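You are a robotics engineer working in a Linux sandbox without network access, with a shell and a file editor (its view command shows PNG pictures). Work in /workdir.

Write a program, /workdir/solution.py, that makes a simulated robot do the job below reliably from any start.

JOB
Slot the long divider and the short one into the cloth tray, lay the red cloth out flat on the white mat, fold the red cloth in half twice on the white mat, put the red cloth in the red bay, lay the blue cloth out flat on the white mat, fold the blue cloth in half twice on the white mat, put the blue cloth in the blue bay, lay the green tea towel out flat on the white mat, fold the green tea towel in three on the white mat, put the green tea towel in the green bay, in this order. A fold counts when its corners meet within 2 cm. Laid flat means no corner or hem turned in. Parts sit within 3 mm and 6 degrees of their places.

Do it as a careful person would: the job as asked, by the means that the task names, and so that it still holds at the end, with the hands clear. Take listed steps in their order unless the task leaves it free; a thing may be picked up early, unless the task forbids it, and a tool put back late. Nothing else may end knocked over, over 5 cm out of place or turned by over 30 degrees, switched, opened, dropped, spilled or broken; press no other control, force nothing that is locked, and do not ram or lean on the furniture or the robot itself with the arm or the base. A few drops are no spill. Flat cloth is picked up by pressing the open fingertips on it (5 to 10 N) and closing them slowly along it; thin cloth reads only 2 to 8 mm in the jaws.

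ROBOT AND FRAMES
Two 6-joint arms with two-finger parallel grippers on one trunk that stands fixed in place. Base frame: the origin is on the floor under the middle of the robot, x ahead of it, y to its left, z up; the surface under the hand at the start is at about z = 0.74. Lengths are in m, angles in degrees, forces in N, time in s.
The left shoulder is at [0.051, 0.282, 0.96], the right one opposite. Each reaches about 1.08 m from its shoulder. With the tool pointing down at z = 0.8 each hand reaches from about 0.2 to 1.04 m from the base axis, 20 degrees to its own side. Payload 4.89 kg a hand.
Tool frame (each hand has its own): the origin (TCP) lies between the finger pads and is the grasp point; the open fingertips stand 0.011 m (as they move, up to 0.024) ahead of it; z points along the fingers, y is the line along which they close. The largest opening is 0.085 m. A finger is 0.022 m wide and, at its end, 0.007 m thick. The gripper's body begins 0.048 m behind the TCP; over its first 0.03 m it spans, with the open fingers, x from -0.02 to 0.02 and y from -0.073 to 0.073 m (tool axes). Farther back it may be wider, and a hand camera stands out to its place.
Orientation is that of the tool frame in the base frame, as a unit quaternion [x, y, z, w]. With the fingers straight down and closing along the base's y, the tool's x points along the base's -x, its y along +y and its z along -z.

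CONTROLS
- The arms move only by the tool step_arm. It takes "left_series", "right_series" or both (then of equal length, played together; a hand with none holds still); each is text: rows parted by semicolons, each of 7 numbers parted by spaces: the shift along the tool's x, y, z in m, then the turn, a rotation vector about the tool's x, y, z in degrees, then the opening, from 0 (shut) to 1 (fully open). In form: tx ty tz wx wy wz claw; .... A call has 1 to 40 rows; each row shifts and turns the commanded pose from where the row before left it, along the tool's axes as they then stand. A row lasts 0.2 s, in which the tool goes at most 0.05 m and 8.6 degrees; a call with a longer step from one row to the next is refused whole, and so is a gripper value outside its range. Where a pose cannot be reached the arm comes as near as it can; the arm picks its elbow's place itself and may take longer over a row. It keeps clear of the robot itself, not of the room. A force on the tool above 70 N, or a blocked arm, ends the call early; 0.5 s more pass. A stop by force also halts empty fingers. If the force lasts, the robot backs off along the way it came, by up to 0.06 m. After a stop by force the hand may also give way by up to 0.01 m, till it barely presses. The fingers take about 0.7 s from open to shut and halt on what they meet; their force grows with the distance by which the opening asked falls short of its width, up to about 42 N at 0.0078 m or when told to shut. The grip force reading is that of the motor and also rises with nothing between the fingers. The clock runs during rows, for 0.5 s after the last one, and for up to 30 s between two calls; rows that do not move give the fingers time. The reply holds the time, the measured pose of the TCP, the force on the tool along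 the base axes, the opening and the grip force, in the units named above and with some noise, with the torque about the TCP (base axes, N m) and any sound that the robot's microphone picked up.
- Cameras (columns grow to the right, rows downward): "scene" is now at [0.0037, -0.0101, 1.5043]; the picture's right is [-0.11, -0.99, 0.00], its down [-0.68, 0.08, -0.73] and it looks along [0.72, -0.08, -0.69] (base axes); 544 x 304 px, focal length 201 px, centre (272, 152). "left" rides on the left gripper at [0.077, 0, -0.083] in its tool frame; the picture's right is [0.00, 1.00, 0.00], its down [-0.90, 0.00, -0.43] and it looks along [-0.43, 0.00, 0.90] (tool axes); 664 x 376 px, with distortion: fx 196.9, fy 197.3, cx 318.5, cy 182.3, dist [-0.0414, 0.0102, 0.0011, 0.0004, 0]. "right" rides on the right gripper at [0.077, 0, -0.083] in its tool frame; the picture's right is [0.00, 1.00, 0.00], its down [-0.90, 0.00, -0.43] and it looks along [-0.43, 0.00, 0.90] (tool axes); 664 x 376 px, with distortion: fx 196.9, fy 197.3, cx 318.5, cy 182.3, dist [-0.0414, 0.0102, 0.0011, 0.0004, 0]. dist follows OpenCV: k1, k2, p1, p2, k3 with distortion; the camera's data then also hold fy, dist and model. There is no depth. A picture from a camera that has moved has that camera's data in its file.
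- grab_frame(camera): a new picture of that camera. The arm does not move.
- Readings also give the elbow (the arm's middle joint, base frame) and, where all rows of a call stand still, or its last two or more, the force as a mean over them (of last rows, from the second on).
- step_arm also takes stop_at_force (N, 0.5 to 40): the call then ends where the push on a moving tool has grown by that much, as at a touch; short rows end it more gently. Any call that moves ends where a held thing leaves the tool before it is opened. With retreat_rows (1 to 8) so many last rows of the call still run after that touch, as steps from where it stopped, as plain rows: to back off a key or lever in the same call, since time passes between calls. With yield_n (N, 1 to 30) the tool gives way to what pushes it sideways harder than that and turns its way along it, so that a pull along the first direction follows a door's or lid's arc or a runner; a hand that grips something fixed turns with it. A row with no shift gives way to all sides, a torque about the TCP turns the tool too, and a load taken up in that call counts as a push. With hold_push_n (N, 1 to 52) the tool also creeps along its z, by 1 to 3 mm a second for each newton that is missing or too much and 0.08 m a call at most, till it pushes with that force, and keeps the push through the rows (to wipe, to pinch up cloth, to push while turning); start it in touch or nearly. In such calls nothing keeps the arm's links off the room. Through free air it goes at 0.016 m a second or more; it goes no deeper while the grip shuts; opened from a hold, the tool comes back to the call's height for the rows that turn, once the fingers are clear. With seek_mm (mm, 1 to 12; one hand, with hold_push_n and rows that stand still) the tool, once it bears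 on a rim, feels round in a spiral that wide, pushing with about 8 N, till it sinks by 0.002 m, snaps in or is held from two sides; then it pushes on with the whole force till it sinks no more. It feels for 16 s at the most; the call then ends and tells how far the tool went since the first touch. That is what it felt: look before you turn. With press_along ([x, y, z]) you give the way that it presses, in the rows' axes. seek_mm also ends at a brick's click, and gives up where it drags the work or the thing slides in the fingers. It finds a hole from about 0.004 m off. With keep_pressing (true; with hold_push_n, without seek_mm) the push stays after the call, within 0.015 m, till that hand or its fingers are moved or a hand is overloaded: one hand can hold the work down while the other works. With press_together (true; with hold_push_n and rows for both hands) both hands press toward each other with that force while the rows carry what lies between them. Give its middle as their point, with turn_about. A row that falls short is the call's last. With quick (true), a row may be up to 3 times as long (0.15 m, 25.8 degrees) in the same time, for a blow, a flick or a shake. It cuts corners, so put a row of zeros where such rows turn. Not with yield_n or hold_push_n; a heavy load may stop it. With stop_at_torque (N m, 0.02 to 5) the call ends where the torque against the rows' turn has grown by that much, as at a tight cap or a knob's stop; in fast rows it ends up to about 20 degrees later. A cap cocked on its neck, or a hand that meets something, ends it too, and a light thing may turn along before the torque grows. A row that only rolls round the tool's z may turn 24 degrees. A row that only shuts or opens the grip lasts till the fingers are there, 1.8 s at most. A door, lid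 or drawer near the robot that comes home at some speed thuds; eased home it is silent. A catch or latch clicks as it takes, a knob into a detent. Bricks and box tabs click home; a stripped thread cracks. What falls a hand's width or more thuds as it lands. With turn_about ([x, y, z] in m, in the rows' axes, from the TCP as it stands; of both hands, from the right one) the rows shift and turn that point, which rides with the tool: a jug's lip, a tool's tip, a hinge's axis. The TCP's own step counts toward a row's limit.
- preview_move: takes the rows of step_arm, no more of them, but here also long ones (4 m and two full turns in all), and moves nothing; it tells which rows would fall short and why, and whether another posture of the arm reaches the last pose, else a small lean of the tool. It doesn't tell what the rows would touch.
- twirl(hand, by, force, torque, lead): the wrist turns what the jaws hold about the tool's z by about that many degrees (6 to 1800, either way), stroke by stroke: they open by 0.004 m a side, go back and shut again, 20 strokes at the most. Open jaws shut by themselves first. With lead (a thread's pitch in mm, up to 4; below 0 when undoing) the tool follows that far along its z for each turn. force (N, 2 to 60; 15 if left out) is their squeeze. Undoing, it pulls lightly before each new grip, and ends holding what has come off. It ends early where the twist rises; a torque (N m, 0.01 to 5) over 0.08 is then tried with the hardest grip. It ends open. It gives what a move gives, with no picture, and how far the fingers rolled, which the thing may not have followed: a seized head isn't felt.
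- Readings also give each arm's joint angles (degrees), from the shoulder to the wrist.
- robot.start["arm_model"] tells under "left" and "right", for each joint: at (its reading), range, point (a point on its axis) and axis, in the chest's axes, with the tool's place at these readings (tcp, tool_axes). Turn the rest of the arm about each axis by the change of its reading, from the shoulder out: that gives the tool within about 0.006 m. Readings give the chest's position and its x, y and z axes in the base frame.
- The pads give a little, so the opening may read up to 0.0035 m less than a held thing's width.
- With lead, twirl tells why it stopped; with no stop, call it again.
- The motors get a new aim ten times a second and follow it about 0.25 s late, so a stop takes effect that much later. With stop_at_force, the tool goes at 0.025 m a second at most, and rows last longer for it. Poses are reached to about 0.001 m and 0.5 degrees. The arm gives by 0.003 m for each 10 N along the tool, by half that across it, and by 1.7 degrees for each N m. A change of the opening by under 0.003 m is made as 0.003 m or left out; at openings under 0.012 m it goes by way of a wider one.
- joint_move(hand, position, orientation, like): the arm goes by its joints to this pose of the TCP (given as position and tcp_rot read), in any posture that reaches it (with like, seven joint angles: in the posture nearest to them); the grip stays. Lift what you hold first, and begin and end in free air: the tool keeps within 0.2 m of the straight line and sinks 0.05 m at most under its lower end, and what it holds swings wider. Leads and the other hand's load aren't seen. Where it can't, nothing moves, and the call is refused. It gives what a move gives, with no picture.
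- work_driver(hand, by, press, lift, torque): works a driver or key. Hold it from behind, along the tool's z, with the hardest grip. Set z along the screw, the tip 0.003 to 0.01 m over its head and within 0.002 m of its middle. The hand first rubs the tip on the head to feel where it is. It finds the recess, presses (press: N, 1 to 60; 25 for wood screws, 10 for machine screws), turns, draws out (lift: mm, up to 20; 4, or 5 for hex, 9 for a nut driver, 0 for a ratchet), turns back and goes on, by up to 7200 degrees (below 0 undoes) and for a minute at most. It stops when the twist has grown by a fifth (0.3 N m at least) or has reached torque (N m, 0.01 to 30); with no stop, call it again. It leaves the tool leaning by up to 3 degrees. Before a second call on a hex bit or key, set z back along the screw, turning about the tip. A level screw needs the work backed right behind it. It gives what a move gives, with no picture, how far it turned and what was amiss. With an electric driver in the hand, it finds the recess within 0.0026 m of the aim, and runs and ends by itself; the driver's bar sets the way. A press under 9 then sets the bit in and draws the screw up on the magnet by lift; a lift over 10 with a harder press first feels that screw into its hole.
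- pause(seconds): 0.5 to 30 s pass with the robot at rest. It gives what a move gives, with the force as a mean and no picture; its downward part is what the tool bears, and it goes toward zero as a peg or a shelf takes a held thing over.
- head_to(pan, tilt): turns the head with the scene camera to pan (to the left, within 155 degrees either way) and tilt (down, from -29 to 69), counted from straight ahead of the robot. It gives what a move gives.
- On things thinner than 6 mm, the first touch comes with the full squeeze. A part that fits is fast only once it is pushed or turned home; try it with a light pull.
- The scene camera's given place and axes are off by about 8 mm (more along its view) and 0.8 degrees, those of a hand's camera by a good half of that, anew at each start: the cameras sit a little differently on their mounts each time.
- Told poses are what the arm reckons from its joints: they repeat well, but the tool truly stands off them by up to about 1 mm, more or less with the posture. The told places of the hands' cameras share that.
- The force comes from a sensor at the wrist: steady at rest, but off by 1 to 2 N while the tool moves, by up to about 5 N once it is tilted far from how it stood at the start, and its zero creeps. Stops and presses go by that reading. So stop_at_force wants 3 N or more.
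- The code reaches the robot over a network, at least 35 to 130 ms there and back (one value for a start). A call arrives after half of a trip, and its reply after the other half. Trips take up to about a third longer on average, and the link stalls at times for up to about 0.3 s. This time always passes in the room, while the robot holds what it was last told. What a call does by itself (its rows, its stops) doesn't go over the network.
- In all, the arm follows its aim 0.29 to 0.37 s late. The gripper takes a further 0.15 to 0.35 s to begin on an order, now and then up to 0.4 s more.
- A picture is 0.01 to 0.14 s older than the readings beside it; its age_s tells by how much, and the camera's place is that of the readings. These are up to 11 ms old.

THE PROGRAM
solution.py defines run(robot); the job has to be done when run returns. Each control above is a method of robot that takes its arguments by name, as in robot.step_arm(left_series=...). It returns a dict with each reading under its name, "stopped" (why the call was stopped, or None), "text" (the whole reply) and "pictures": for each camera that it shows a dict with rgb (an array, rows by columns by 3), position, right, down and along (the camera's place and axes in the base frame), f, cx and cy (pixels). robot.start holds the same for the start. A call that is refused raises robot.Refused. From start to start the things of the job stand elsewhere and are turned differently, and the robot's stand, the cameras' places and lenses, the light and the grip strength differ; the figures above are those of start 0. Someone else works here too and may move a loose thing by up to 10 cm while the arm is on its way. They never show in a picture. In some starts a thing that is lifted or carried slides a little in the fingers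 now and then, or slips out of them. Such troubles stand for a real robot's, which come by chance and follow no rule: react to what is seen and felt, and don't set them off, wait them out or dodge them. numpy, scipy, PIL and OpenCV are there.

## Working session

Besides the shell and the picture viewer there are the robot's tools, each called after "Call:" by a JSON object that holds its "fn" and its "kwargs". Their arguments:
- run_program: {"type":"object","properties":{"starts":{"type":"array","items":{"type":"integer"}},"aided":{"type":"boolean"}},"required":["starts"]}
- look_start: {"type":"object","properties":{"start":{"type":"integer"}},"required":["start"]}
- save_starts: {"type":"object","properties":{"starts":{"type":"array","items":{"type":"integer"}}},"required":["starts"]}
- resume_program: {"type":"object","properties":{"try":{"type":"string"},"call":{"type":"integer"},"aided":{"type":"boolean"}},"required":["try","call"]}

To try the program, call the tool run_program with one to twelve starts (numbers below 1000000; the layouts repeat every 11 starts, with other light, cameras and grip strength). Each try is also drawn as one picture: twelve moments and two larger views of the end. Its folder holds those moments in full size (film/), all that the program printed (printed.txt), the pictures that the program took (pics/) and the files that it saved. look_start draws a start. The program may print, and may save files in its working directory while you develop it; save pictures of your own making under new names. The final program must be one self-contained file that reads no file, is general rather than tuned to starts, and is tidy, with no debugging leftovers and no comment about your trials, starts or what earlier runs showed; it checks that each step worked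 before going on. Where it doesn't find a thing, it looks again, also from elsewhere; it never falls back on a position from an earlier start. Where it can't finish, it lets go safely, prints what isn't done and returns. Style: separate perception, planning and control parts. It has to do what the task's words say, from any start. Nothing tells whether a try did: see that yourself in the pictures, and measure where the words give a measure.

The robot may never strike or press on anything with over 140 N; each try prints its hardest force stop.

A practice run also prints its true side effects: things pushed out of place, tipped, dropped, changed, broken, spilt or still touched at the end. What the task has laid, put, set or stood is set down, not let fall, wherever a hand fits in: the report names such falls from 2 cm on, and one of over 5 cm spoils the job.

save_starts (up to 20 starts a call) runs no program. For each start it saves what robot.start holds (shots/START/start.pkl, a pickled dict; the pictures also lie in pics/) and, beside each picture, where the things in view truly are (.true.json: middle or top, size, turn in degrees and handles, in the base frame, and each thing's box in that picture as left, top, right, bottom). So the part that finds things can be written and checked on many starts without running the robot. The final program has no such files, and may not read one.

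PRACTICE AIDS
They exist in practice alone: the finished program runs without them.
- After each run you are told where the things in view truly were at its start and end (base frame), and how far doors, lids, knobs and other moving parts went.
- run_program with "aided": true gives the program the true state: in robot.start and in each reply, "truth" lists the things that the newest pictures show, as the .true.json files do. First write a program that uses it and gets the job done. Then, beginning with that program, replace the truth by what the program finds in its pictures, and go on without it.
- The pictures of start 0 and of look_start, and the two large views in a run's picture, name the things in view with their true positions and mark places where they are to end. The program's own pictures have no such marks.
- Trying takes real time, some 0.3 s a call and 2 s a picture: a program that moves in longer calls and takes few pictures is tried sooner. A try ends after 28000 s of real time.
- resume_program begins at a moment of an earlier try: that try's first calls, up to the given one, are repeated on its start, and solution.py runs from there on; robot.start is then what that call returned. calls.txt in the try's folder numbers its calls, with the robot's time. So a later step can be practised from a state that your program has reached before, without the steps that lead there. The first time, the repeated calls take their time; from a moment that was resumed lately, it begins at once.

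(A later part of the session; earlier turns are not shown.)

Call:
{"fn": "run_program", "kwargs": {"starts": [0,1,3,4,6,7,8,9,10,18,29,21], "aided": true}}

```text
start 0: the program ran to its end; ended at 1120 s after 594 calls; force stops 0; side effects: none; picture: runs/016_start0/film.png
truly, at the start (base frame, m): long divider middle [1.071, 0.129, 0.765], turned 50.0 degrees; short divider middle [0.936, 0.209, 0.771], turned -85.0 degrees; red cloth middle [0.74, 0.204, 0.755], its own corners [[0.727, 0.285, 0.741], [0.707, 0.188, 0.753], [0.7, 0.096, 0.743], [0.718, 0.15, 0.743]], 27% lying open; white mat top [0.74, -0.08, 0.742], turned -90.0 degrees; red bay top [0.692, -0.37, 0.744], turned -90.0 degrees; blue cloth middle [0.834, 0.211, 0.757], its own corners [[0.847, 0.188, 0.741], [0.799, 0.135, 0.75], [0.886, 0.243, 0.766], [0.883, 0.247, 0.741]], 18% lying open; blue bay top [0.692, -0.53, 0.744], turned -90.0 degrees; green tea towel middle [0.708, 0.374, 0.757], its own corners [[0.766, 0.448, 0.751], [0.744, 0.371, 0.741], [0.687, 0.29, 0.745], [0.659, 0.414, 0.741]], 21% lying open; green bay top [0.851, -0.45, 0.744], turned -90.0 degrees; divider stand middle [0.958, 0.21, 0.751], turned -85.0 degrees; cloth tray middle [0.77, -0.45, 0.757], turned -90.0 degrees; red tape gun middle [0.764, 0.554, 0.769], turned 10.0 degrees
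truly, at the end (base frame, m): long divider middle [0.773, -0.45, 0.769], turned 90.0 degrees; short divider middle [0.929, 0.208, 0.771], turned -80.0 degrees; red cloth middle [0.74, 0.204, 0.755], its own corners [[0.727, 0.285, 0.741], [0.707, 0.188, 0.753], [0.7, 0.096, 0.743], [0.718, 0.15, 0.743]], 27% lying open; white mat top [0.74, -0.08, 0.742], turned -90.0 degrees; red bay top [0.692, -0.37, 0.744], turned -90.0 degrees; blue cloth middle [0.834, 0.211, 0.757], its own corners [[0.847, 0.188, 0.741], [0.799, 0.135, 0.75], [0.885, 0.243, 0.766], [0.883, 0.247, 0.741]], 18% lying open; blue bay top [0.692, -0.53, 0.744], turned -90.0 degrees; green tea towel middle [0.708, 0.374, 0.757], its own corners [[0.766, 0.448, 0.751], [0.744, 0.371, 0.741], [0.687, 0.29, 0.745], [0.659, 0.414, 0.741]], 21% lying open; green bay top [0.851, -0.45, 0.744], turned -90.0 degrees; divider stand middle [0.95, 0.212, 0.751], turned -80.0 degrees; red tape gun middle [0.764, 0.554, 0.769], turned 10.0 degrees; cloth tray middle [0.769, -0.45, 0.757], turned -90.0 degrees

start 1: the program ran to its end; ended at 768 s after 405 calls; force stops 0; side effects: none; picture: runs/016_start1/film.png
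truly, at the start (base frame, m): long divider middle [1.021, 0.113, 0.771], turned -82.0 degrees; short divider middle [0.978, 0.106, 0.771], turned -82.0 degrees; red cloth middle [0.719, 0.118, 0.759], its own corners [[0.671, 0.212, 0.747], [0.681, 0.101, 0.744], [0.679, 0.032, 0.743], [0.71, 0.114, 0.79]], 24% lying open; white mat top [0.74, -0.13, 0.742], turned -90.0 degrees; red bay top [0.692, -0.42, 0.744], turned -90.0 degrees; blue cloth middle [0.812, 0.142, 0.76], its own corners [[0.848, 0.126, 0.741], [0.782, 0.069, 0.741], [0.808, 0.177, 0.77], [0.82, 0.241, 0.741]], 23% lying open; blue bay top [0.692, -0.58, 0.744], turned -90.0 degrees; green tea towel middle [0.673, 0.311, 0.755], its own corners [[0.715, 0.423, 0.741], [0.723, 0.301, 0.741], [0.711, 0.246, 0.741], [0.576, 0.334, 0.741]], 32% lying open; green bay top [0.851, -0.5, 0.744], turned -90.0 degrees; red tape gun middle [0.764, 0.504, 0.769], turned 10.0 degrees; divider stand middle [0.999, 0.11, 0.751], turned -82.0 degrees
truly, at the end (base frame, m): long divider middle [0.776, -0.503, 0.769], turned -90.0 degrees; short divider middle [0.693, -0.502, 0.769], turned 0.0 degrees; red cloth middle [0.719, 0.118, 0.759], its own corners [[0.671, 0.212, 0.747], [0.681, 0.101, 0.744], [0.679, 0.032, 0.743], [0.71, 0.114, 0.79]], 24% lying open; white mat top [0.74, -0.13, 0.742], turned -90.0 degrees; red bay top [0.694, -0.422, 0.744], turned -90.0 degrees; blue cloth middle [0.812, 0.142, 0.76], its own corners [[0.848, 0.126, 0.741], [0.782, 0.069, 0.741], [0.808, 0.177, 0.77], [0.82, 0.241, 0.741]], 23% lying open; blue bay top [0.694, -0.582, 0.744], turned -90.0 degrees; green tea towel middle [0.673, 0.311, 0.755], its own corners [[0.715, 0.423, 0.741], [0.723, 0.301, 0.741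], [0.711, 0.246, 0.741], [0.576, 0.334, 0.741]], 32% lying open; green bay top [0.853, -0.502, 0.744], turned -90.0 degrees; cloth tray middle [0.771, -0.502, 0.757], turned -90.0 degrees; red tape gun middle [0.764, 0.504, 0.769], turned 10.0 degrees
truly, parts that move: brown carton right wall turns from 90 (shut) to 0 (open) degrees: 2 at the start, 2 to 2 on the way, 2 at the end; brown carton back top flap turns from 90 (shut) to 0 (open) degrees: 0 at the start, 0 to 0 on the way, 0 at the end; brown carton back wall turns from 90 (shut) to 0 (open) degrees: 178 at the start, 178 to 178 on the way, 178 at the end; brown carton right bottom flap turns from 90 (shut) to 0 (open) degrees: -0 at the start, -0 to -0 on the way, -0 at the end; brown carton right top flap turns from 90 (shut) to 0 (open) degrees: -0 at the start, -0 to -0 on the way, -0 at the end

start 3: the program ran to its end; ended at 409 s after 206 calls; force stops 0; side effects: none; picture: runs/016_start3/film.png
truly, at the start (base frame, m): long divider middle [1.009, 0.194, 0.771], turned -65.0 degrees; short divider middle [0.969, 0.175, 0.771], turned -65.0 degrees; red cloth middle [0.712, 0.169, 0.758], its own corners [[0.68, 0.255, 0.741], [0.686, 0.144, 0.749], [0.688, 0.086, 0.743], [0.794, 0.113, 0.741]], 29% lying open; white mat top [0.74, -0.08, 0.742], turned -90.0 degrees; red bay top [0.692, -0.37, 0.744], turned -90.0 degrees; blue cloth middle [0.818, 0.21, 0.755], its own corners [[0.849, 0.194, 0.741], [0.799, 0.12, 0.764], [0.832, 0.149, 0.747], [0.861, 0.31, 0.741]], 31% lying open; blue bay top [0.692, -0.53, 0.744], turned -90.0 degrees; green tea towel middle [0.708, 0.374, 0.757], its own corners [[0.766, 0.448, 0.751], [0.744, 0.371, 0.741], [0.687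, 0.29, 0.745], [0.659, 0.414, 0.741]], 21% lying open; red tape gun middle [0.764, 0.554, 0.769], turned 10.0 degrees
truly, at the end (base frame, m): long divider middle [0.776, -0.449, 0.769], turned -90.0 degrees; short divider middle [0.695, -0.449, 0.769], turned 0.0 degrees; red cloth middle [0.712, 0.169, 0.757], its own corners [[0.68, 0.255, 0.741], [0.686, 0.144, 0.749], [0.688, 0.086, 0.743], [0.801, 0.115, 0.741]], 30% lying open; white mat top [0.74, -0.08, 0.742], turned -90.0 degrees; red bay top [0.694, -0.37, 0.744], turned -90.0 degrees; blue cloth middle [0.82, 0.211, 0.754], its own corners [[0.85, 0.196, 0.741], [0.808, 0.118, 0.764], [0.844, 0.147, 0.747], [0.855, 0.31, 0.741]], 33% lying open; blue bay top [0.694, -0.53, 0.744], turned -90.0 degrees; green tea towel middle [0.708, 0.374, 0.757], its own corners [[0.766, 0.448, 0.751], [0.744, 0.371, 0.741], [0.687, 0.29, 0.745], [0.659, 0.414, 0.741]], 21% lying open; green bay top [0.853, -0.45, 0.744], turned -90.0 degrees; cloth tray middle [0.771, -0.45, 0.757], turned -90.0 degrees; red tape gun middle [0.764, 0.554, 0.769], turned 10.0 degrees
truly, parts that move: brown carton back top flap turns from 90 (shut) to 0 (open) degrees: 0 at the start, 0 to 0 on the way, 0 at the end

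start 4: the program ran to its end; ended at 501 s after 329 calls; force stops 0; side effects: none; picture: runs/016_start4/film.png
truly, at the start (base frame, m): long divider middle [0.964, 0.29, 0.765], turned -94.0 degrees; short divider middle [1.058, 0.19, 0.771], turned -108.0 degrees; red cloth middle [0.724, 0.211, 0.756], its own corners [[0.654, 0.31, 0.741], [0.669, 0.197, 0.744], [0.707, 0.13, 0.743], [0.776, 0.168, 0.741]], 29% lying open; white mat top [0.74, -0.03, 0.742], turned -90.0 degrees; red bay top [0.692, -0.32, 0.744], turned -90.0 degrees; blue cloth middle [0.834, 0.261, 0.757], its own corners [[0.847, 0.238, 0.741], [0.8, 0.185, 0.749], [0.885, 0.293, 0.766], [0.883, 0.297, 0.741]], 18% lying open; blue bay top [0.692, -0.48, 0.744], turned -90.0 degrees; green tea towel middle [0.668, 0.404, 0.755], its own corners [[0.723, 0.518, 0.741], [0.706, 0.408, 0.741], [0.713, 0.331, 0.745], [0.593, 0.381, 0.741]], 30% lying open; green bay top [0.851, -0.4, 0.744], turned -90.0 degrees; red tape gun middle [0.764, 0.604, 0.769], turned 10.0 degrees; cloth tray middle [0.77, -0.4, 0.757], turned -90.0 degrees
truly, at the end (base frame, m): long divider middle [0.758, -0.317, 0.763], turned 151.0 degrees; short divider middle [1.058, 0.19, 0.771], turned -108.0 degrees; red cloth middle [0.724, 0.211, 0.756], its own corners [[0.654, 0.31, 0.741], [0.669, 0.197, 0.744], [0.707, 0.13, 0.743], [0.776, 0.168, 0.741]], 29% lying open; white mat top [0.74, -0.03, 0.742], turned -90.0 degrees; red bay top [0.693, -0.32, 0.744], turned -90.0 degrees; blue cloth middle [0.834, 0.261, 0.757], its own corners [[0.847, 0.238, 0.741], [0.8, 0.185, 0.749], [0.885, 0.293, 0.766], [0.883, 0.297, 0.741]], 18% lying open; blue bay top [0.693, -0.48, 0.744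], turned -90.0 degrees; green tea towel middle [0.668, 0.404, 0.755], its own corners [[0.723, 0.518, 0.741], [0.706, 0.408, 0.741], [0.713, 0.331, 0.745], [0.593, 0.381, 0.741]], 30% lying open; green bay top [0.852, -0.4, 0.744], turned -90.0 degrees; cloth tray middle [0.77, -0.4, 0.757], turned -90.0 degrees
truly, parts that move: brown carton back top flap turns from 90 (shut) to 0 (open) degrees: 0 at the start, 0 to 0 on the way, 0 at the end

start 6: the program ran to its end; ended at 497 s after 250 calls; force stops 0; side effects: none; picture: runs/016_start6/film.png
truly, at the start (base frame, m): long divider middle [1.056, -0.154, 0.765], turned 84.0 degrees; short divider middle [0.937, 0.006, 0.771], turned -97.0 degrees; red cloth middle [0.71, -0.022, 0.757], its own corners [[0.688, 0.043, 0.741], [0.663, -0.018, 0.741], [0.669, -0.131, 0.743], [0.793, -0.049, 0.747]], 33% lying open; white mat top [0.74, -0.28, 0.742], turned -90.0 degrees; red bay top [0.692, -0.57, 0.744], turned -90.0 degrees; blue cloth middle [0.834, 0.011, 0.757], its own corners [[0.847, -0.012, 0.741], [0.799, -0.065, 0.75], [0.886, 0.043, 0.766], [0.883, 0.047, 0.741]], 18% lying open; blue bay top [0.692, -0.73, 0.744], turned -90.0 degrees; green tea towel middle [0.674, 0.149, 0.757], its own corners [[0.725, 0.248, 0.741], [0.712, 0.147, 0.741], [0.717, 0.071, 0.746], [0.559, 0.171, 0.739]], 30% lying open; green bay top [0.851, -0.65, 0.744], turned -90.0 degrees; cloth tray middle [0.77, -0.65, 0.757], turned -90.0 degrees; red tape gun middle [0.764, 0.354, 0.769], turned 10.0 degrees; divider stand middle [0.959, 0.004, 0.751], turned -97.0 degrees
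truly, at the end (base frame, m): long divider middle [1.056, -0.154, 0.765], turned 84.0 degrees; short divider middle [0.937, 0.006, 0.771], turned -97.0 degrees; red cloth middle [0.71, -0.022, 0.757], its own corners [[0.688, 0.043, 0.741], [0.663, -0.018, 0.741], [0.669, -0.131, 0.743], [0.793, -0.049, 0.747]], 33% lying open; white mat top [0.74, -0.28, 0.742], turned -90.0 degrees; blue cloth middle [0.834, 0.011, 0.757], its own corners [[0.847, -0.012, 0.741], [0.799, -0.065, 0.75], [0.886, 0.043, 0.766], [0.883, 0.047, 0.741]], 18% lying open; green tea towel middle [0.674, 0.149, 0.757], its own corners [[0.725, 0.248, 0.741], [0.712, 0.147, 0.741], [0.717, 0.071, 0.746], [0.559, 0.171, 0.739]], 30% lying open; green bay top [0.851, -0.65, 0.744], turned -90.0 degrees; cloth tray middle [0.77, -0.65, 0.757], turned -90.0 degrees; divider stand middle [0.959, 0.004, 0.751], turned -97.0 degrees; brown carton back bottom flap middle [0.644, 0.58, 0.753], turned to 0.0 degrees (shut 90.0, open 0.0); red tape gun middle [0.764, 0.354, 0.769], turned 10.0 degrees
truly, parts that move: brown carton right bottom flap turns from 90 (shut) to 0 (open) degrees: -0 at the start, -0 to -0 on the way, -0 at the end; brown carton back bottom flap turns from 90 (shut) to 0 (open) degrees: 0 at the start, 0 to 0 on the way, 0 at the end; brown carton right wall turns from 90 (shut) to 0 (open) degrees: 2 at the start, 2 to 2 on the way, 2 at the end; brown carton back wall turns from 90 (shut) to 0 (open) degrees: 178 at the start, 178 to 178 on the way, 178 at the end

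start 7: the program ran to its end; ended at 510 s after 281 calls; force stops 0; side effects: none; picture: runs/016_start7/film.png
truly, at the start (base frame, m): long divider middle [1.073, 0.195, 0.765], turned 78.0 degrees; short divider middle [0.93, 0.202, 0.771], turned -92.0 degrees; red cloth middle [0.732, 0.199, 0.759], its own corners [[0.698, 0.301, 0.741], [0.682, 0.187, 0.745], [0.708, 0.09, 0.743], [0.753, 0.208, 0.795]], 26% lying open; white mat top [0.74, -0.08, 0.742], turned -90.0 degrees; red bay top [0.692, -0.37, 0.744], turned -90.0 degrees; blue cloth middle [0.834, 0.211, 0.757], its own corners [[0.847, 0.188, 0.741], [0.799, 0.135, 0.75], [0.885, 0.243, 0.766], [0.883, 0.247, 0.741]], 18% lying open; blue bay top [0.692, -0.53, 0.744], turned -90.0 degrees; green tea towel middle [0.708, 0.374, 0.757], its own corners [[0.766, 0.448, 0.751], [0.744, 0.371, 0.741], [0.686, 0.29, 0.748], [0.659, 0.414, 0.741]], 21% lying open; green bay top [0.851, -0.45, 0.744], turned -90.0 degrees
truly, at the end (base frame, m): long divider middle [0.778, -0.481, 0.769], turned 90.0 degrees; short divider middle [0.74, -0.079, 0.767], turned -91.0 degrees; red cloth middle [0.732, 0.199, 0.759], its own corners [[0.698, 0.301, 0.741], [0.682, 0.187, 0.745], [0.708, 0.09, 0.743], [0.753, 0.208, 0.795]], 26% lying open; white mat top [0.74, -0.08, 0.742], turned -90.0 degrees; red bay top [0.696, -0.401, 0.744], turned -90.0 degrees; blue cloth middle [0.834, 0.211, 0.757], its own corners [[0.847, 0.188, 0.741], [0.799, 0.135, 0.75], [0.885, 0.243, 0.766], [0.883, 0.247, 0.741]], 18% lying open; green tea towel middle [0.708, 0.374, 0.757], its own corners [[0.766, 0.448, 0.751], [0.744, 0.371, 0.741], [0.686, 0.29, 0.748], [0.659, 0.414, 0.741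]], 21% lying open; green bay top [0.855, -0.481, 0.744], turned -90.0 degrees; divider stand middle [0.952, 0.202, 0.751], turned -91.0 degrees; cloth tray middle [0.773, -0.481, 0.757], turned -90.0 degrees; red tape gun middle [0.764, 0.554, 0.769], turned 10.0 degrees

start 8: the program ran to its end; ended at 405 s after 216 calls; force stops 0; side effects: none; picture: runs/016_start8/film.png
truly, at the start (base frame, m): long divider middle [1.109, 0.263, 0.765], turned -86.0 degrees; short divider middle [0.933, 0.28, 0.771], turned -90.0 degrees; red cloth middle [0.724, 0.215, 0.757], its own corners [[0.718, 0.293, 0.741], [0.666, 0.246, 0.746], [0.695, 0.102, 0.743], [0.747, 0.192, 0.786]], 32% lying open; white mat top [0.74, -0.03, 0.742], turned -90.0 degrees; red bay top [0.692, -0.32, 0.744], turned -90.0 degrees; blue cloth middle [0.834, 0.261, 0.757], its own corners [[0.847, 0.238, 0.741], [0.799, 0.185, 0.75], [0.886, 0.293, 0.766], [0.883, 0.297, 0.741]], 18% lying open; blue bay top [0.692, -0.48, 0.744], turned -90.0 degrees; green tea towel middle [0.651, 0.398, 0.754], its own corners [[0.726, 0.495, 0.741], [0.696, 0.396, 0.741], [0.686, 0.339, 0.741], [0.591, 0.402, 0.741]], 31% lying open; green bay top [0.851, -0.4, 0.744], turned -90.0 degrees
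truly, at the end (base frame, m): long divider middle [0.773, -0.399, 0.769], turned -90.0 degrees; short divider middle [0.692, -0.399, 0.769], turned 180.0 degrees; red cloth middle [0.725, 0.215, 0.756], its own corners [[0.718, 0.293, 0.741], [0.666, 0.246, 0.746], [0.695, 0.102, 0.743], [0.756, 0.195, 0.776]], 34% lying open; white mat top [0.74, -0.03, 0.742], turned -90.0 degrees; red bay top [0.692, -0.319, 0.744], turned -90.0 degrees; blue cloth middle [0.842, 0.259, 0.751], its own corners [[0.857, 0.237, 0.741], [0.812, 0.18, 0.754], [0.904, 0.29, 0.761], [0.888, 0.319, 0.741]], 20% lying open; blue bay top [0.692, -0.479, 0.744], turned -90.0 degrees; green tea towel middle [0.651, 0.398, 0.754], its own corners [[0.726, 0.495, 0.741], [0.696, 0.396, 0.741], [0.686, 0.339, 0.741], [0.591, 0.402, 0.741]], 31% lying open; green bay top [0.851, -0.399, 0.744], turned -90.0 degrees; cloth tray middle [0.769, -0.399, 0.757], turned -90.0 degrees

start 9: the program ran to its end; ended at 713 s after 421 calls; force stops 0; side effects: none; picture: runs/016_start9/film.png
truly, at the start (base frame, m): long divider middle [0.978, -0.108, 0.771], turned -81.0 degrees; short divider middle [0.935, -0.114, 0.771], turned -81.0 degrees; red cloth middle [0.714, -0.136, 0.758], its own corners [[0.706, -0.046, 0.741], [0.668, -0.136, 0.743], [0.642, -0.228, 0.745], [0.762, -0.203, 0.755]], 32% lying open; white mat top [0.74, -0.38, 0.742], turned -90.0 degrees; red bay top [0.692, -0.67, 0.744], turned -90.0 degrees; blue cloth middle [0.808, -0.114, 0.756], its own corners [[0.84, -0.118, 0.742], [0.772, -0.189, 0.741], [0.868, -0.154, 0.746], [0.822, 0.001, 0.741]], 29% lying open; blue bay top [0.692, -0.83, 0.744], turned -90.0 degrees; green tea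 towel middle [0.708, 0.074, 0.757], its own corners [[0.766, 0.148, 0.751], [0.744, 0.071, 0.741], [0.687, -0.01, 0.745], [0.659, 0.114, 0.741]], 21% lying open; green bay top [0.851, -0.75, 0.744], turned -90.0 degrees; red tape gun middle [0.764, 0.254, 0.769], turned 10.0 degrees
truly, at the end (base frame, m): long divider middle [0.978, -0.108, 0.771], turned -81.0 degrees; short divider middle [0.935, -0.114, 0.771], turned -81.0 degrees; red cloth middle [0.714, -0.136, 0.758], its own corners [[0.706, -0.046, 0.741], [0.668, -0.136, 0.743], [0.642, -0.228, 0.745], [0.762, -0.203, 0.755]], 32% lying open; white mat top [0.74, -0.38, 0.742], turned -90.0 degrees; red bay top [0.714, -0.672, 0.744], turned -91.0 degrees; blue cloth middle [0.808, -0.114, 0.756], its own corners [[0.84, -0.118, 0.742], [0.772, -0.189, 0.741], [0.868, -0.154, 0.746], [0.822, 0.001, 0.741]], 29% lying open; blue bay top [0.711, -0.832, 0.744], turned -91.0 degrees; green tea towel middle [0.708, 0.074, 0.757], its own corners [[0.766, 0.148, 0.751], [0.744, 0.071, 0.741], [0.687, -0.01, 0.745], [0.659, 0.114, 0.741]], 21% lying open; label feeder middle [0.916, 0.825, 0.777], turned -90.0 degrees; swab box middle [0.755, 0.8, 0.76], turned -2.0 degrees; brown carton left top flap middle [0.812, 0.65, 0.75], turned to 0.0 degrees (shut 90.0, open 0.0); brown carton front top flap middle [0.816, 0.62, 0.744], turned to 0.0 degrees (shut 90.0, open 0.0); sample bottle middle [0.645, 0.8, 0.777], turned -90.0 degrees; brown carton left wall middle [0.73, 0.65, 0.75], turned to 2.0 degrees (shut 90.0, open 0.0); brown carton middle [0.73, 0.62, 0.744], turned -90.0 degrees; brown carton left bottom flap middle [0.648, 0.65, 0.75], turned to 0.0 degrees (shut 90.0, open 0.0)
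truly, parts that move: brown carton right bottom flap turns from 90 (shut) to 0 (open) degrees: -0 at the start, -0 to -0 on the way, -0 at the end; brown carton back bottom flap turns from 90 (shut) to 0 (open) degrees: 0 at the start, 0 to 0 on the way, 0 at the end; brown carton right wall turns from 90 (shut) to 0 (open) degrees: 2 at the start, 2 to 2 on the way, 2 at the end; brown carton back wall turns from 90 (shut) to 0 (open) degrees: 178 at the start, 178 to 178 on the way, 178 at the end; brown carton front bottom flap turns from 90 (shut) to 0 (open) degrees: 0 at the start, 0 to 0 on the way, 0 at the end; brown carton left bottom flap turns from 90 (shut) to 0 (open) degrees: 0 at the start, 0 to 0 on the way, 0 at the end; brown carton back top flap turns from 90 (shut) to 0 (open) degrees: 0 at the start, 0 to 0 on the way, 0 at the end; brown carton right top flap turns from 90 (shut) to 0 (open) degrees: -0 at the start, -0 to -0 on the way, -0 at the end

start 10: the program ran to its end; ended at 501 s after 265 calls; force stops 0; side effects: none; picture: runs/016_start10/film.png
truly, at the start (base frame, m): long divider middle [1.098, 0.28, 0.765], turned -104.0 degrees; short divider middle [0.93, 0.21, 0.771], turned -93.0 degrees; red cloth middle [0.737, 0.203, 0.758], its own corners [[0.707, 0.264, 0.741], [0.702, 0.155, 0.751], [0.731, 0.088, 0.743], [0.716, 0.186, 0.781]], 25% lying open; white mat top [0.74, -0.08, 0.742], turned -90.0 degrees; red bay top [0.692, -0.37, 0.744], turned -90.0 degrees; blue cloth middle [0.834, 0.211, 0.757], its own corners [[0.847, 0.188, 0.741], [0.799, 0.135, 0.75], [0.886, 0.243, 0.766], [0.883, 0.247, 0.741]], 18% lying open; blue bay top [0.692, -0.53, 0.744], turned -90.0 degrees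; green tea towel middle [0.708, 0.374, 0.757], its own corners [[0.766, 0.448, 0.751], [0.744, 0.371, 0.741], [0.687, 0.29, 0.745], [0.659, 0.414, 0.741]], 21% lying open; green bay top [0.851, -0.45, 0.744], turned -90.0 degrees
truly, at the end (base frame, m): long divider middle [0.774, -0.45, 0.769], turned 90.0 degrees; short divider middle [0.693, -0.45, 0.769], turned 0.0 degrees; red cloth middle [0.737, 0.203, 0.758], its own corners [[0.707, 0.264, 0.741], [0.702, 0.155, 0.751], [0.731, 0.088, 0.743], [0.716, 0.186, 0.781]], 25% lying open; white mat top [0.74, -0.08, 0.742], turned -90.0 degrees; red bay top [0.693, -0.37, 0.744], turned -90.0 degrees; blue cloth middle [0.837, 0.21, 0.752], its own corners [[0.85, 0.189, 0.741], [0.803, 0.133, 0.753], [0.905, 0.235, 0.765], [0.882, 0.269, 0.741]], 20% lying open; blue bay top [0.693, -0.53, 0.744], turned -90.0 degrees; green tea towel middle [0.708, 0.374, 0.757], its own corners [[0.766, 0.448, 0.751], [0.744, 0.371, 0.741], [0.687, 0.29, 0.745], [0.659, 0.414, 0.741]], 21% lying open; green bay top [0.852, -0.45, 0.744], turned -90.0 degrees; cloth tray middle [0.77, -0.45, 0.757], turned -90.0 degrees; red tape gun middle [0.764, 0.554, 0.769], turned 10.0 degrees
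truly, parts that move: brown carton back top flap turns from 90 (shut) to 0 (open) degrees: 0 at the start, 0 to 0 on the way, 0 at the end; brown carton back wall turns from 90 (shut) to 0 (open) degrees: 178 at the start, 178 to 178 on the way, 178 at the end; brown carton right top flap turns from 90 (shut) to 0 (open) degrees: -0 at the start, -0 to -0 on the way, -0 at the end; brown carton right wall turns from 90 (shut) to 0 (open) degrees: 2 at the start, 2 to 2 on the way, 2 at the end; brown carton front top flap turns from 90 (shut) to 0 (open) degrees: 0 at the start, 0 to 0 on the way, 0 at the end; brown carton left top flap turns from 90 (shut) to 0 (open) degrees: 0 at the start, 0 to 0 on the way, 0 at the end

start 18: the program ran to its end; ended at 2505 s after 1423 calls; force stops 0; side effects: none; picture: runs/016_start18/film.png
truly, at the start (base frame, m): long divider middle [1.073, 0.195, 0.765], turned 78.0 degrees; short divider middle [0.93, 0.202, 0.771], turned -92.0 degrees; red cloth middle [0.732, 0.199, 0.759], its own corners [[0.698, 0.301, 0.741], [0.682, 0.187, 0.745], [0.708, 0.09, 0.743], [0.753, 0.208, 0.795]], 26% lying open; white mat top [0.74, -0.08, 0.742], turned -90.0 degrees; red bay top [0.692, -0.37, 0.744], turned -90.0 degrees; blue cloth middle [0.834, 0.211, 0.757], its own corners [[0.847, 0.188, 0.741], [0.799, 0.135, 0.75], [0.885, 0.243, 0.766], [0.883, 0.247, 0.741]], 18% lying open; blue bay top [0.692, -0.53, 0.744], turned -90.0 degrees; green tea towel middle [0.708, 0.374, 0.757], its own corners [[0.766, 0.448, 0.751], [0.744, 0.371, 0.741], [0.686, 0.29, 0.748], [0.659, 0.414, 0.741]], 21% lying open; green bay top [0.851, -0.45, 0.744], turned -90.0 degrees; red tape gun middle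 [0.764, 0.554, 0.769], turned 10.0 degrees
truly, at the end (base frame, m): long divider middle [0.769, -0.424, 0.785], turned -75.0 degrees; short divider middle [0.93, 0.202, 0.771], turned -92.0 degrees; red cloth middle [0.732, 0.199, 0.759], its own corners [[0.698, 0.301, 0.741], [0.682, 0.187, 0.745], [0.708, 0.09, 0.743], [0.753, 0.208, 0.795]], 26% lying open; white mat top [0.74, -0.08, 0.742], turned -90.0 degrees; red bay top [0.692, -0.37, 0.744], turned -90.0 degrees; blue cloth middle [0.834, 0.211, 0.757], its own corners [[0.847, 0.188, 0.741], [0.799, 0.135, 0.75], [0.885, 0.243, 0.766], [0.883, 0.247, 0.741]], 18% lying open; blue bay top [0.692, -0.53, 0.744], turned -90.0 degrees; green tea towel middle [0.708, 0.374, 0.757], its own corners [[0.766, 0.448, 0.751], [0.744, 0.371, 0.741], [0.686, 0.29, 0.748], [0.659, 0.414, 0.741]], 21% lying open; green bay top [0.851, -0.45, 0.744], turned -90.0 degrees; cloth tray middle [0.77, -0.45, 0.757], turned -90.0 degrees
truly, parts that move: brown carton back top flap turns from 90 (shut) to 0 (open) degrees: 0 at the start, 0 to 0 on the way, 0 at the end; brown carton back wall turns from 90 (shut) to 0 (open) degrees: 178 at the start, 178 to 178 on the way, 178 at the end; brown carton right top flap turns from 90 (shut) to 0 (open) degrees: -0 at the start, -0 to -0 on the way, -0 at the end; brown carton left top flap turns from 90 (shut) to 0 (open) degrees: 0 at the start, 0 to 0 on the way, 0 at the end; brown carton right wall turns from 90 (shut) to 0 (open) degrees: 2 at the start, 2 to 2 on the way, 2 at the end; brown carton left wall turns from 90 (shut) to 0 (open) degrees: 2 at the start, 2 to 2 on the way, 2 at the end; brown carton right bottom flap turns from 90 (shut) to 0 (open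) degrees: -0 at the start, -0 to -0 on the way, -0 at the end; brown carton back bottom flap turns from 90 (shut) to 0 (open) degrees: 0 at the start, 0 to 0 on the way, 0 at the end

start 29: the program ran to its end; ended at 2268 s after 1359 calls; force stops 0; side effects: none; picture: runs/016_start29/film.png
truly, at the start (base frame, m): long divider middle [1.073, 0.195, 0.765], turned 78.0 degrees; short divider middle [0.93, 0.202, 0.771], turned -92.0 degrees; red cloth middle [0.732, 0.199, 0.759], its own corners [[0.698, 0.301, 0.741], [0.682, 0.187, 0.745], [0.708, 0.09, 0.743], [0.753, 0.208, 0.795]], 26% lying open; white mat top [0.74, -0.08, 0.742], turned -90.0 degrees; red bay top [0.692, -0.37, 0.744], turned -90.0 degrees; blue cloth middle [0.834, 0.211, 0.757], its own corners [[0.847, 0.188, 0.741], [0.799, 0.135, 0.75], [0.885, 0.243, 0.766], [0.883, 0.247, 0.741]], 18% lying open; blue bay top [0.692, -0.53, 0.744], turned -90.0 degrees; green tea towel middle [0.708, 0.374, 0.757], its own corners [[0.766, 0.448, 0.751], [0.744, 0.371, 0.741], [0.686, 0.29, 0.748], [0.659, 0.414, 0.741]], 21% lying open; green bay top [0.851, -0.45, 0.744], turned -90.0 degrees; red tape gun middle [0.764, 0.554, 0.769], turned 10.0 degrees
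truly, at the end (base frame, m): long divider middle [0.742, -0.414, 0.762], turned -58.0 degrees; short divider middle [0.93, 0.202, 0.771], turned -92.0 degrees; red cloth middle [0.732, 0.199, 0.759], its own corners [[0.698, 0.301, 0.741], [0.682, 0.187, 0.745], [0.708, 0.09, 0.743], [0.753, 0.208, 0.795]], 26% lying open; white mat top [0.74, -0.08, 0.742], turned -90.0 degrees; red bay top [0.692, -0.37, 0.744], turned -90.0 degrees; blue cloth middle [0.834, 0.211, 0.757], its own corners [[0.847, 0.188, 0.741], [0.799, 0.135, 0.75], [0.885, 0.243, 0.766], [0.883, 0.247, 0.741]], 18% lying open; green tea towel middle [0.708, 0.374, 0.757], its own corners [[0.766, 0.448, 0.751], [0.744, 0.371, 0.741], [0.686, 0.29, 0.748], [0.659, 0.414, 0.741]], 21% lying open; green bay top [0.851, -0.45, 0.744], turned -90.0 degrees; cloth tray middle [0.77, -0.45, 0.757], turned -90.0 degrees
truly, parts that move: brown carton right wall turns from 90 (shut) to 0 (open) degrees: 2 at the start, 2 to 2 on the way, 2 at the end; brown carton back top flap turns from 90 (shut) to 0 (open) degrees: 0 at the start, 0 to 0 on the way, 0 at the end; brown carton back wall turns from 90 (shut) to 0 (open) degrees: 178 at the start, 178 to 178 on the way, 178 at the end; brown carton right bottom flap turns from 90 (shut) to 0 (open) degrees: -0 at the start, -0 to -0 on the way, -0 at the end; brown carton right top flap turns from 90 (shut) to 0 (open) degrees: -0 at the start, -0 to -0 on the way, -0 at the end; brown carton left top flap turns from 90 (shut) to 0 (open) degrees: 0 at the start, 0 to 0 on the way, 0 at the end; brown carton left wall turns from 90 (shut) to 0 (open) degrees: 2 at the start, 2 to 2 on the way, 2 at the end

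start 21: the program ran to its end; ended at 2255 s after 1327 calls; force stops 0; side effects: none; picture: runs/016_start21/film.png
truly, at the start (base frame, m): long divider middle [1.098, 0.28, 0.765], turned -104.0 degrees; short divider middle [0.93, 0.21, 0.771], turned -93.0 degrees; red cloth middle [0.737, 0.203, 0.758], its own corners [[0.707, 0.264, 0.741], [0.702, 0.155, 0.751], [0.731, 0.088, 0.743], [0.716, 0.186, 0.781]], 25% lying open; white mat top [0.74, -0.08, 0.742], turned -90.0 degrees; red bay top [0.692, -0.37, 0.744], turned -90.0 degrees; blue cloth middle [0.834, 0.211, 0.757], its own corners [[0.847, 0.188, 0.741], [0.799, 0.135, 0.75], [0.886, 0.243, 0.766], [0.883, 0.247, 0.741]], 18% lying open; blue bay top [0.692, -0.53, 0.744], turned -90.0 degrees; green tea towel middle [0.708, 0.374, 0.757], its own corners [[0.766, 0.448, 0.751], [0.744, 0.371, 0.741], [0.687, 0.29, 0.745], [0.659, 0.414, 0.741]], 21% lying open; green bay top [0.851, -0.45, 0.744], turned -90.0 degrees; cloth tray middle [0.77, -0.45, 0.757], turned -90.0 degrees; red tape gun middle [0.764, 0.554, 0.769], turned 10.0 degrees; divider stand middle [0.952, 0.209, 0.751], turned -93.0 degrees
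truly, at the end (base frame, m): long divider middle [0.753, -0.25, 0.767], turned -180.0 degrees; short divider middle [0.93, 0.21, 0.771], turned -93.0 degrees; red cloth middle [0.737, 0.203, 0.758], its own corners [[0.707, 0.264, 0.741], [0.702, 0.155, 0.751], [0.731, 0.088, 0.743], [0.716, 0.186, 0.781]], 25% lying open; white mat top [0.74, -0.08, 0.742], turned -90.0 degrees; red bay top [0.692, -0.37, 0.744], turned -90.0 degrees; blue cloth middle [0.834, 0.211, 0.757], its own corners [[0.847, 0.188, 0.741], [0.799, 0.135, 0.75], [0.886, 0.243, 0.766], [0.883, 0.247, 0.741]], 18% lying open; green tea towel middle [0.708, 0.374, 0.757], its own corners [[0.766, 0.448, 0.751], [0.744, 0.371, 0.741], [0.687, 0.29, 0.745], [0.659, 0.414, 0.741]], 21% lying open; green bay top [0.851, -0.45, 0.744], turned -90.0 degrees; cloth tray middle [0.77, -0.45, 0.757], turned -90.0 degrees; divider stand middle [0.952, 0.209, 0.751], turned -93.0 degrees
truly, parts that move: brown carton right wall turns from 90 (shut) to 0 (open) degrees: 2 at the start, 2 to 2 on the way, 2 at the end; brown carton back top flap turns from 90 (shut) to 0 (open) degrees: 0 at the start, 0 to 0 on the way, 0 at the end; brown carton back wall turns from 90 (shut) to 0 (open) degrees: 178 at the start, 178 to 178 on the way, 178 at the end; brown carton right bottom flap turns from 90 (shut) to 0 (open) degrees: -0 at the start, -0 to -0 on the way, -0 at the end; brown carton right top flap turns from 90 (shut) to 0 (open) degrees: -0 at the start, -0 to -0 on the way, -0 at the end; brown carton left top flap turns from 90 (shut) to 0 (open) degrees: 0 at the start, 0 to 0 on the way, 0 at the end; brown carton left wall turns from 90 (shut) to 0 (open) degrees: 2 at the start, 2 to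 2 on the way, 2 at the end; brown carton front top flap turns from 90 (shut) to 0 (open) degrees: 0 at the start, 0 to 0 on the way, 0 at the end
```

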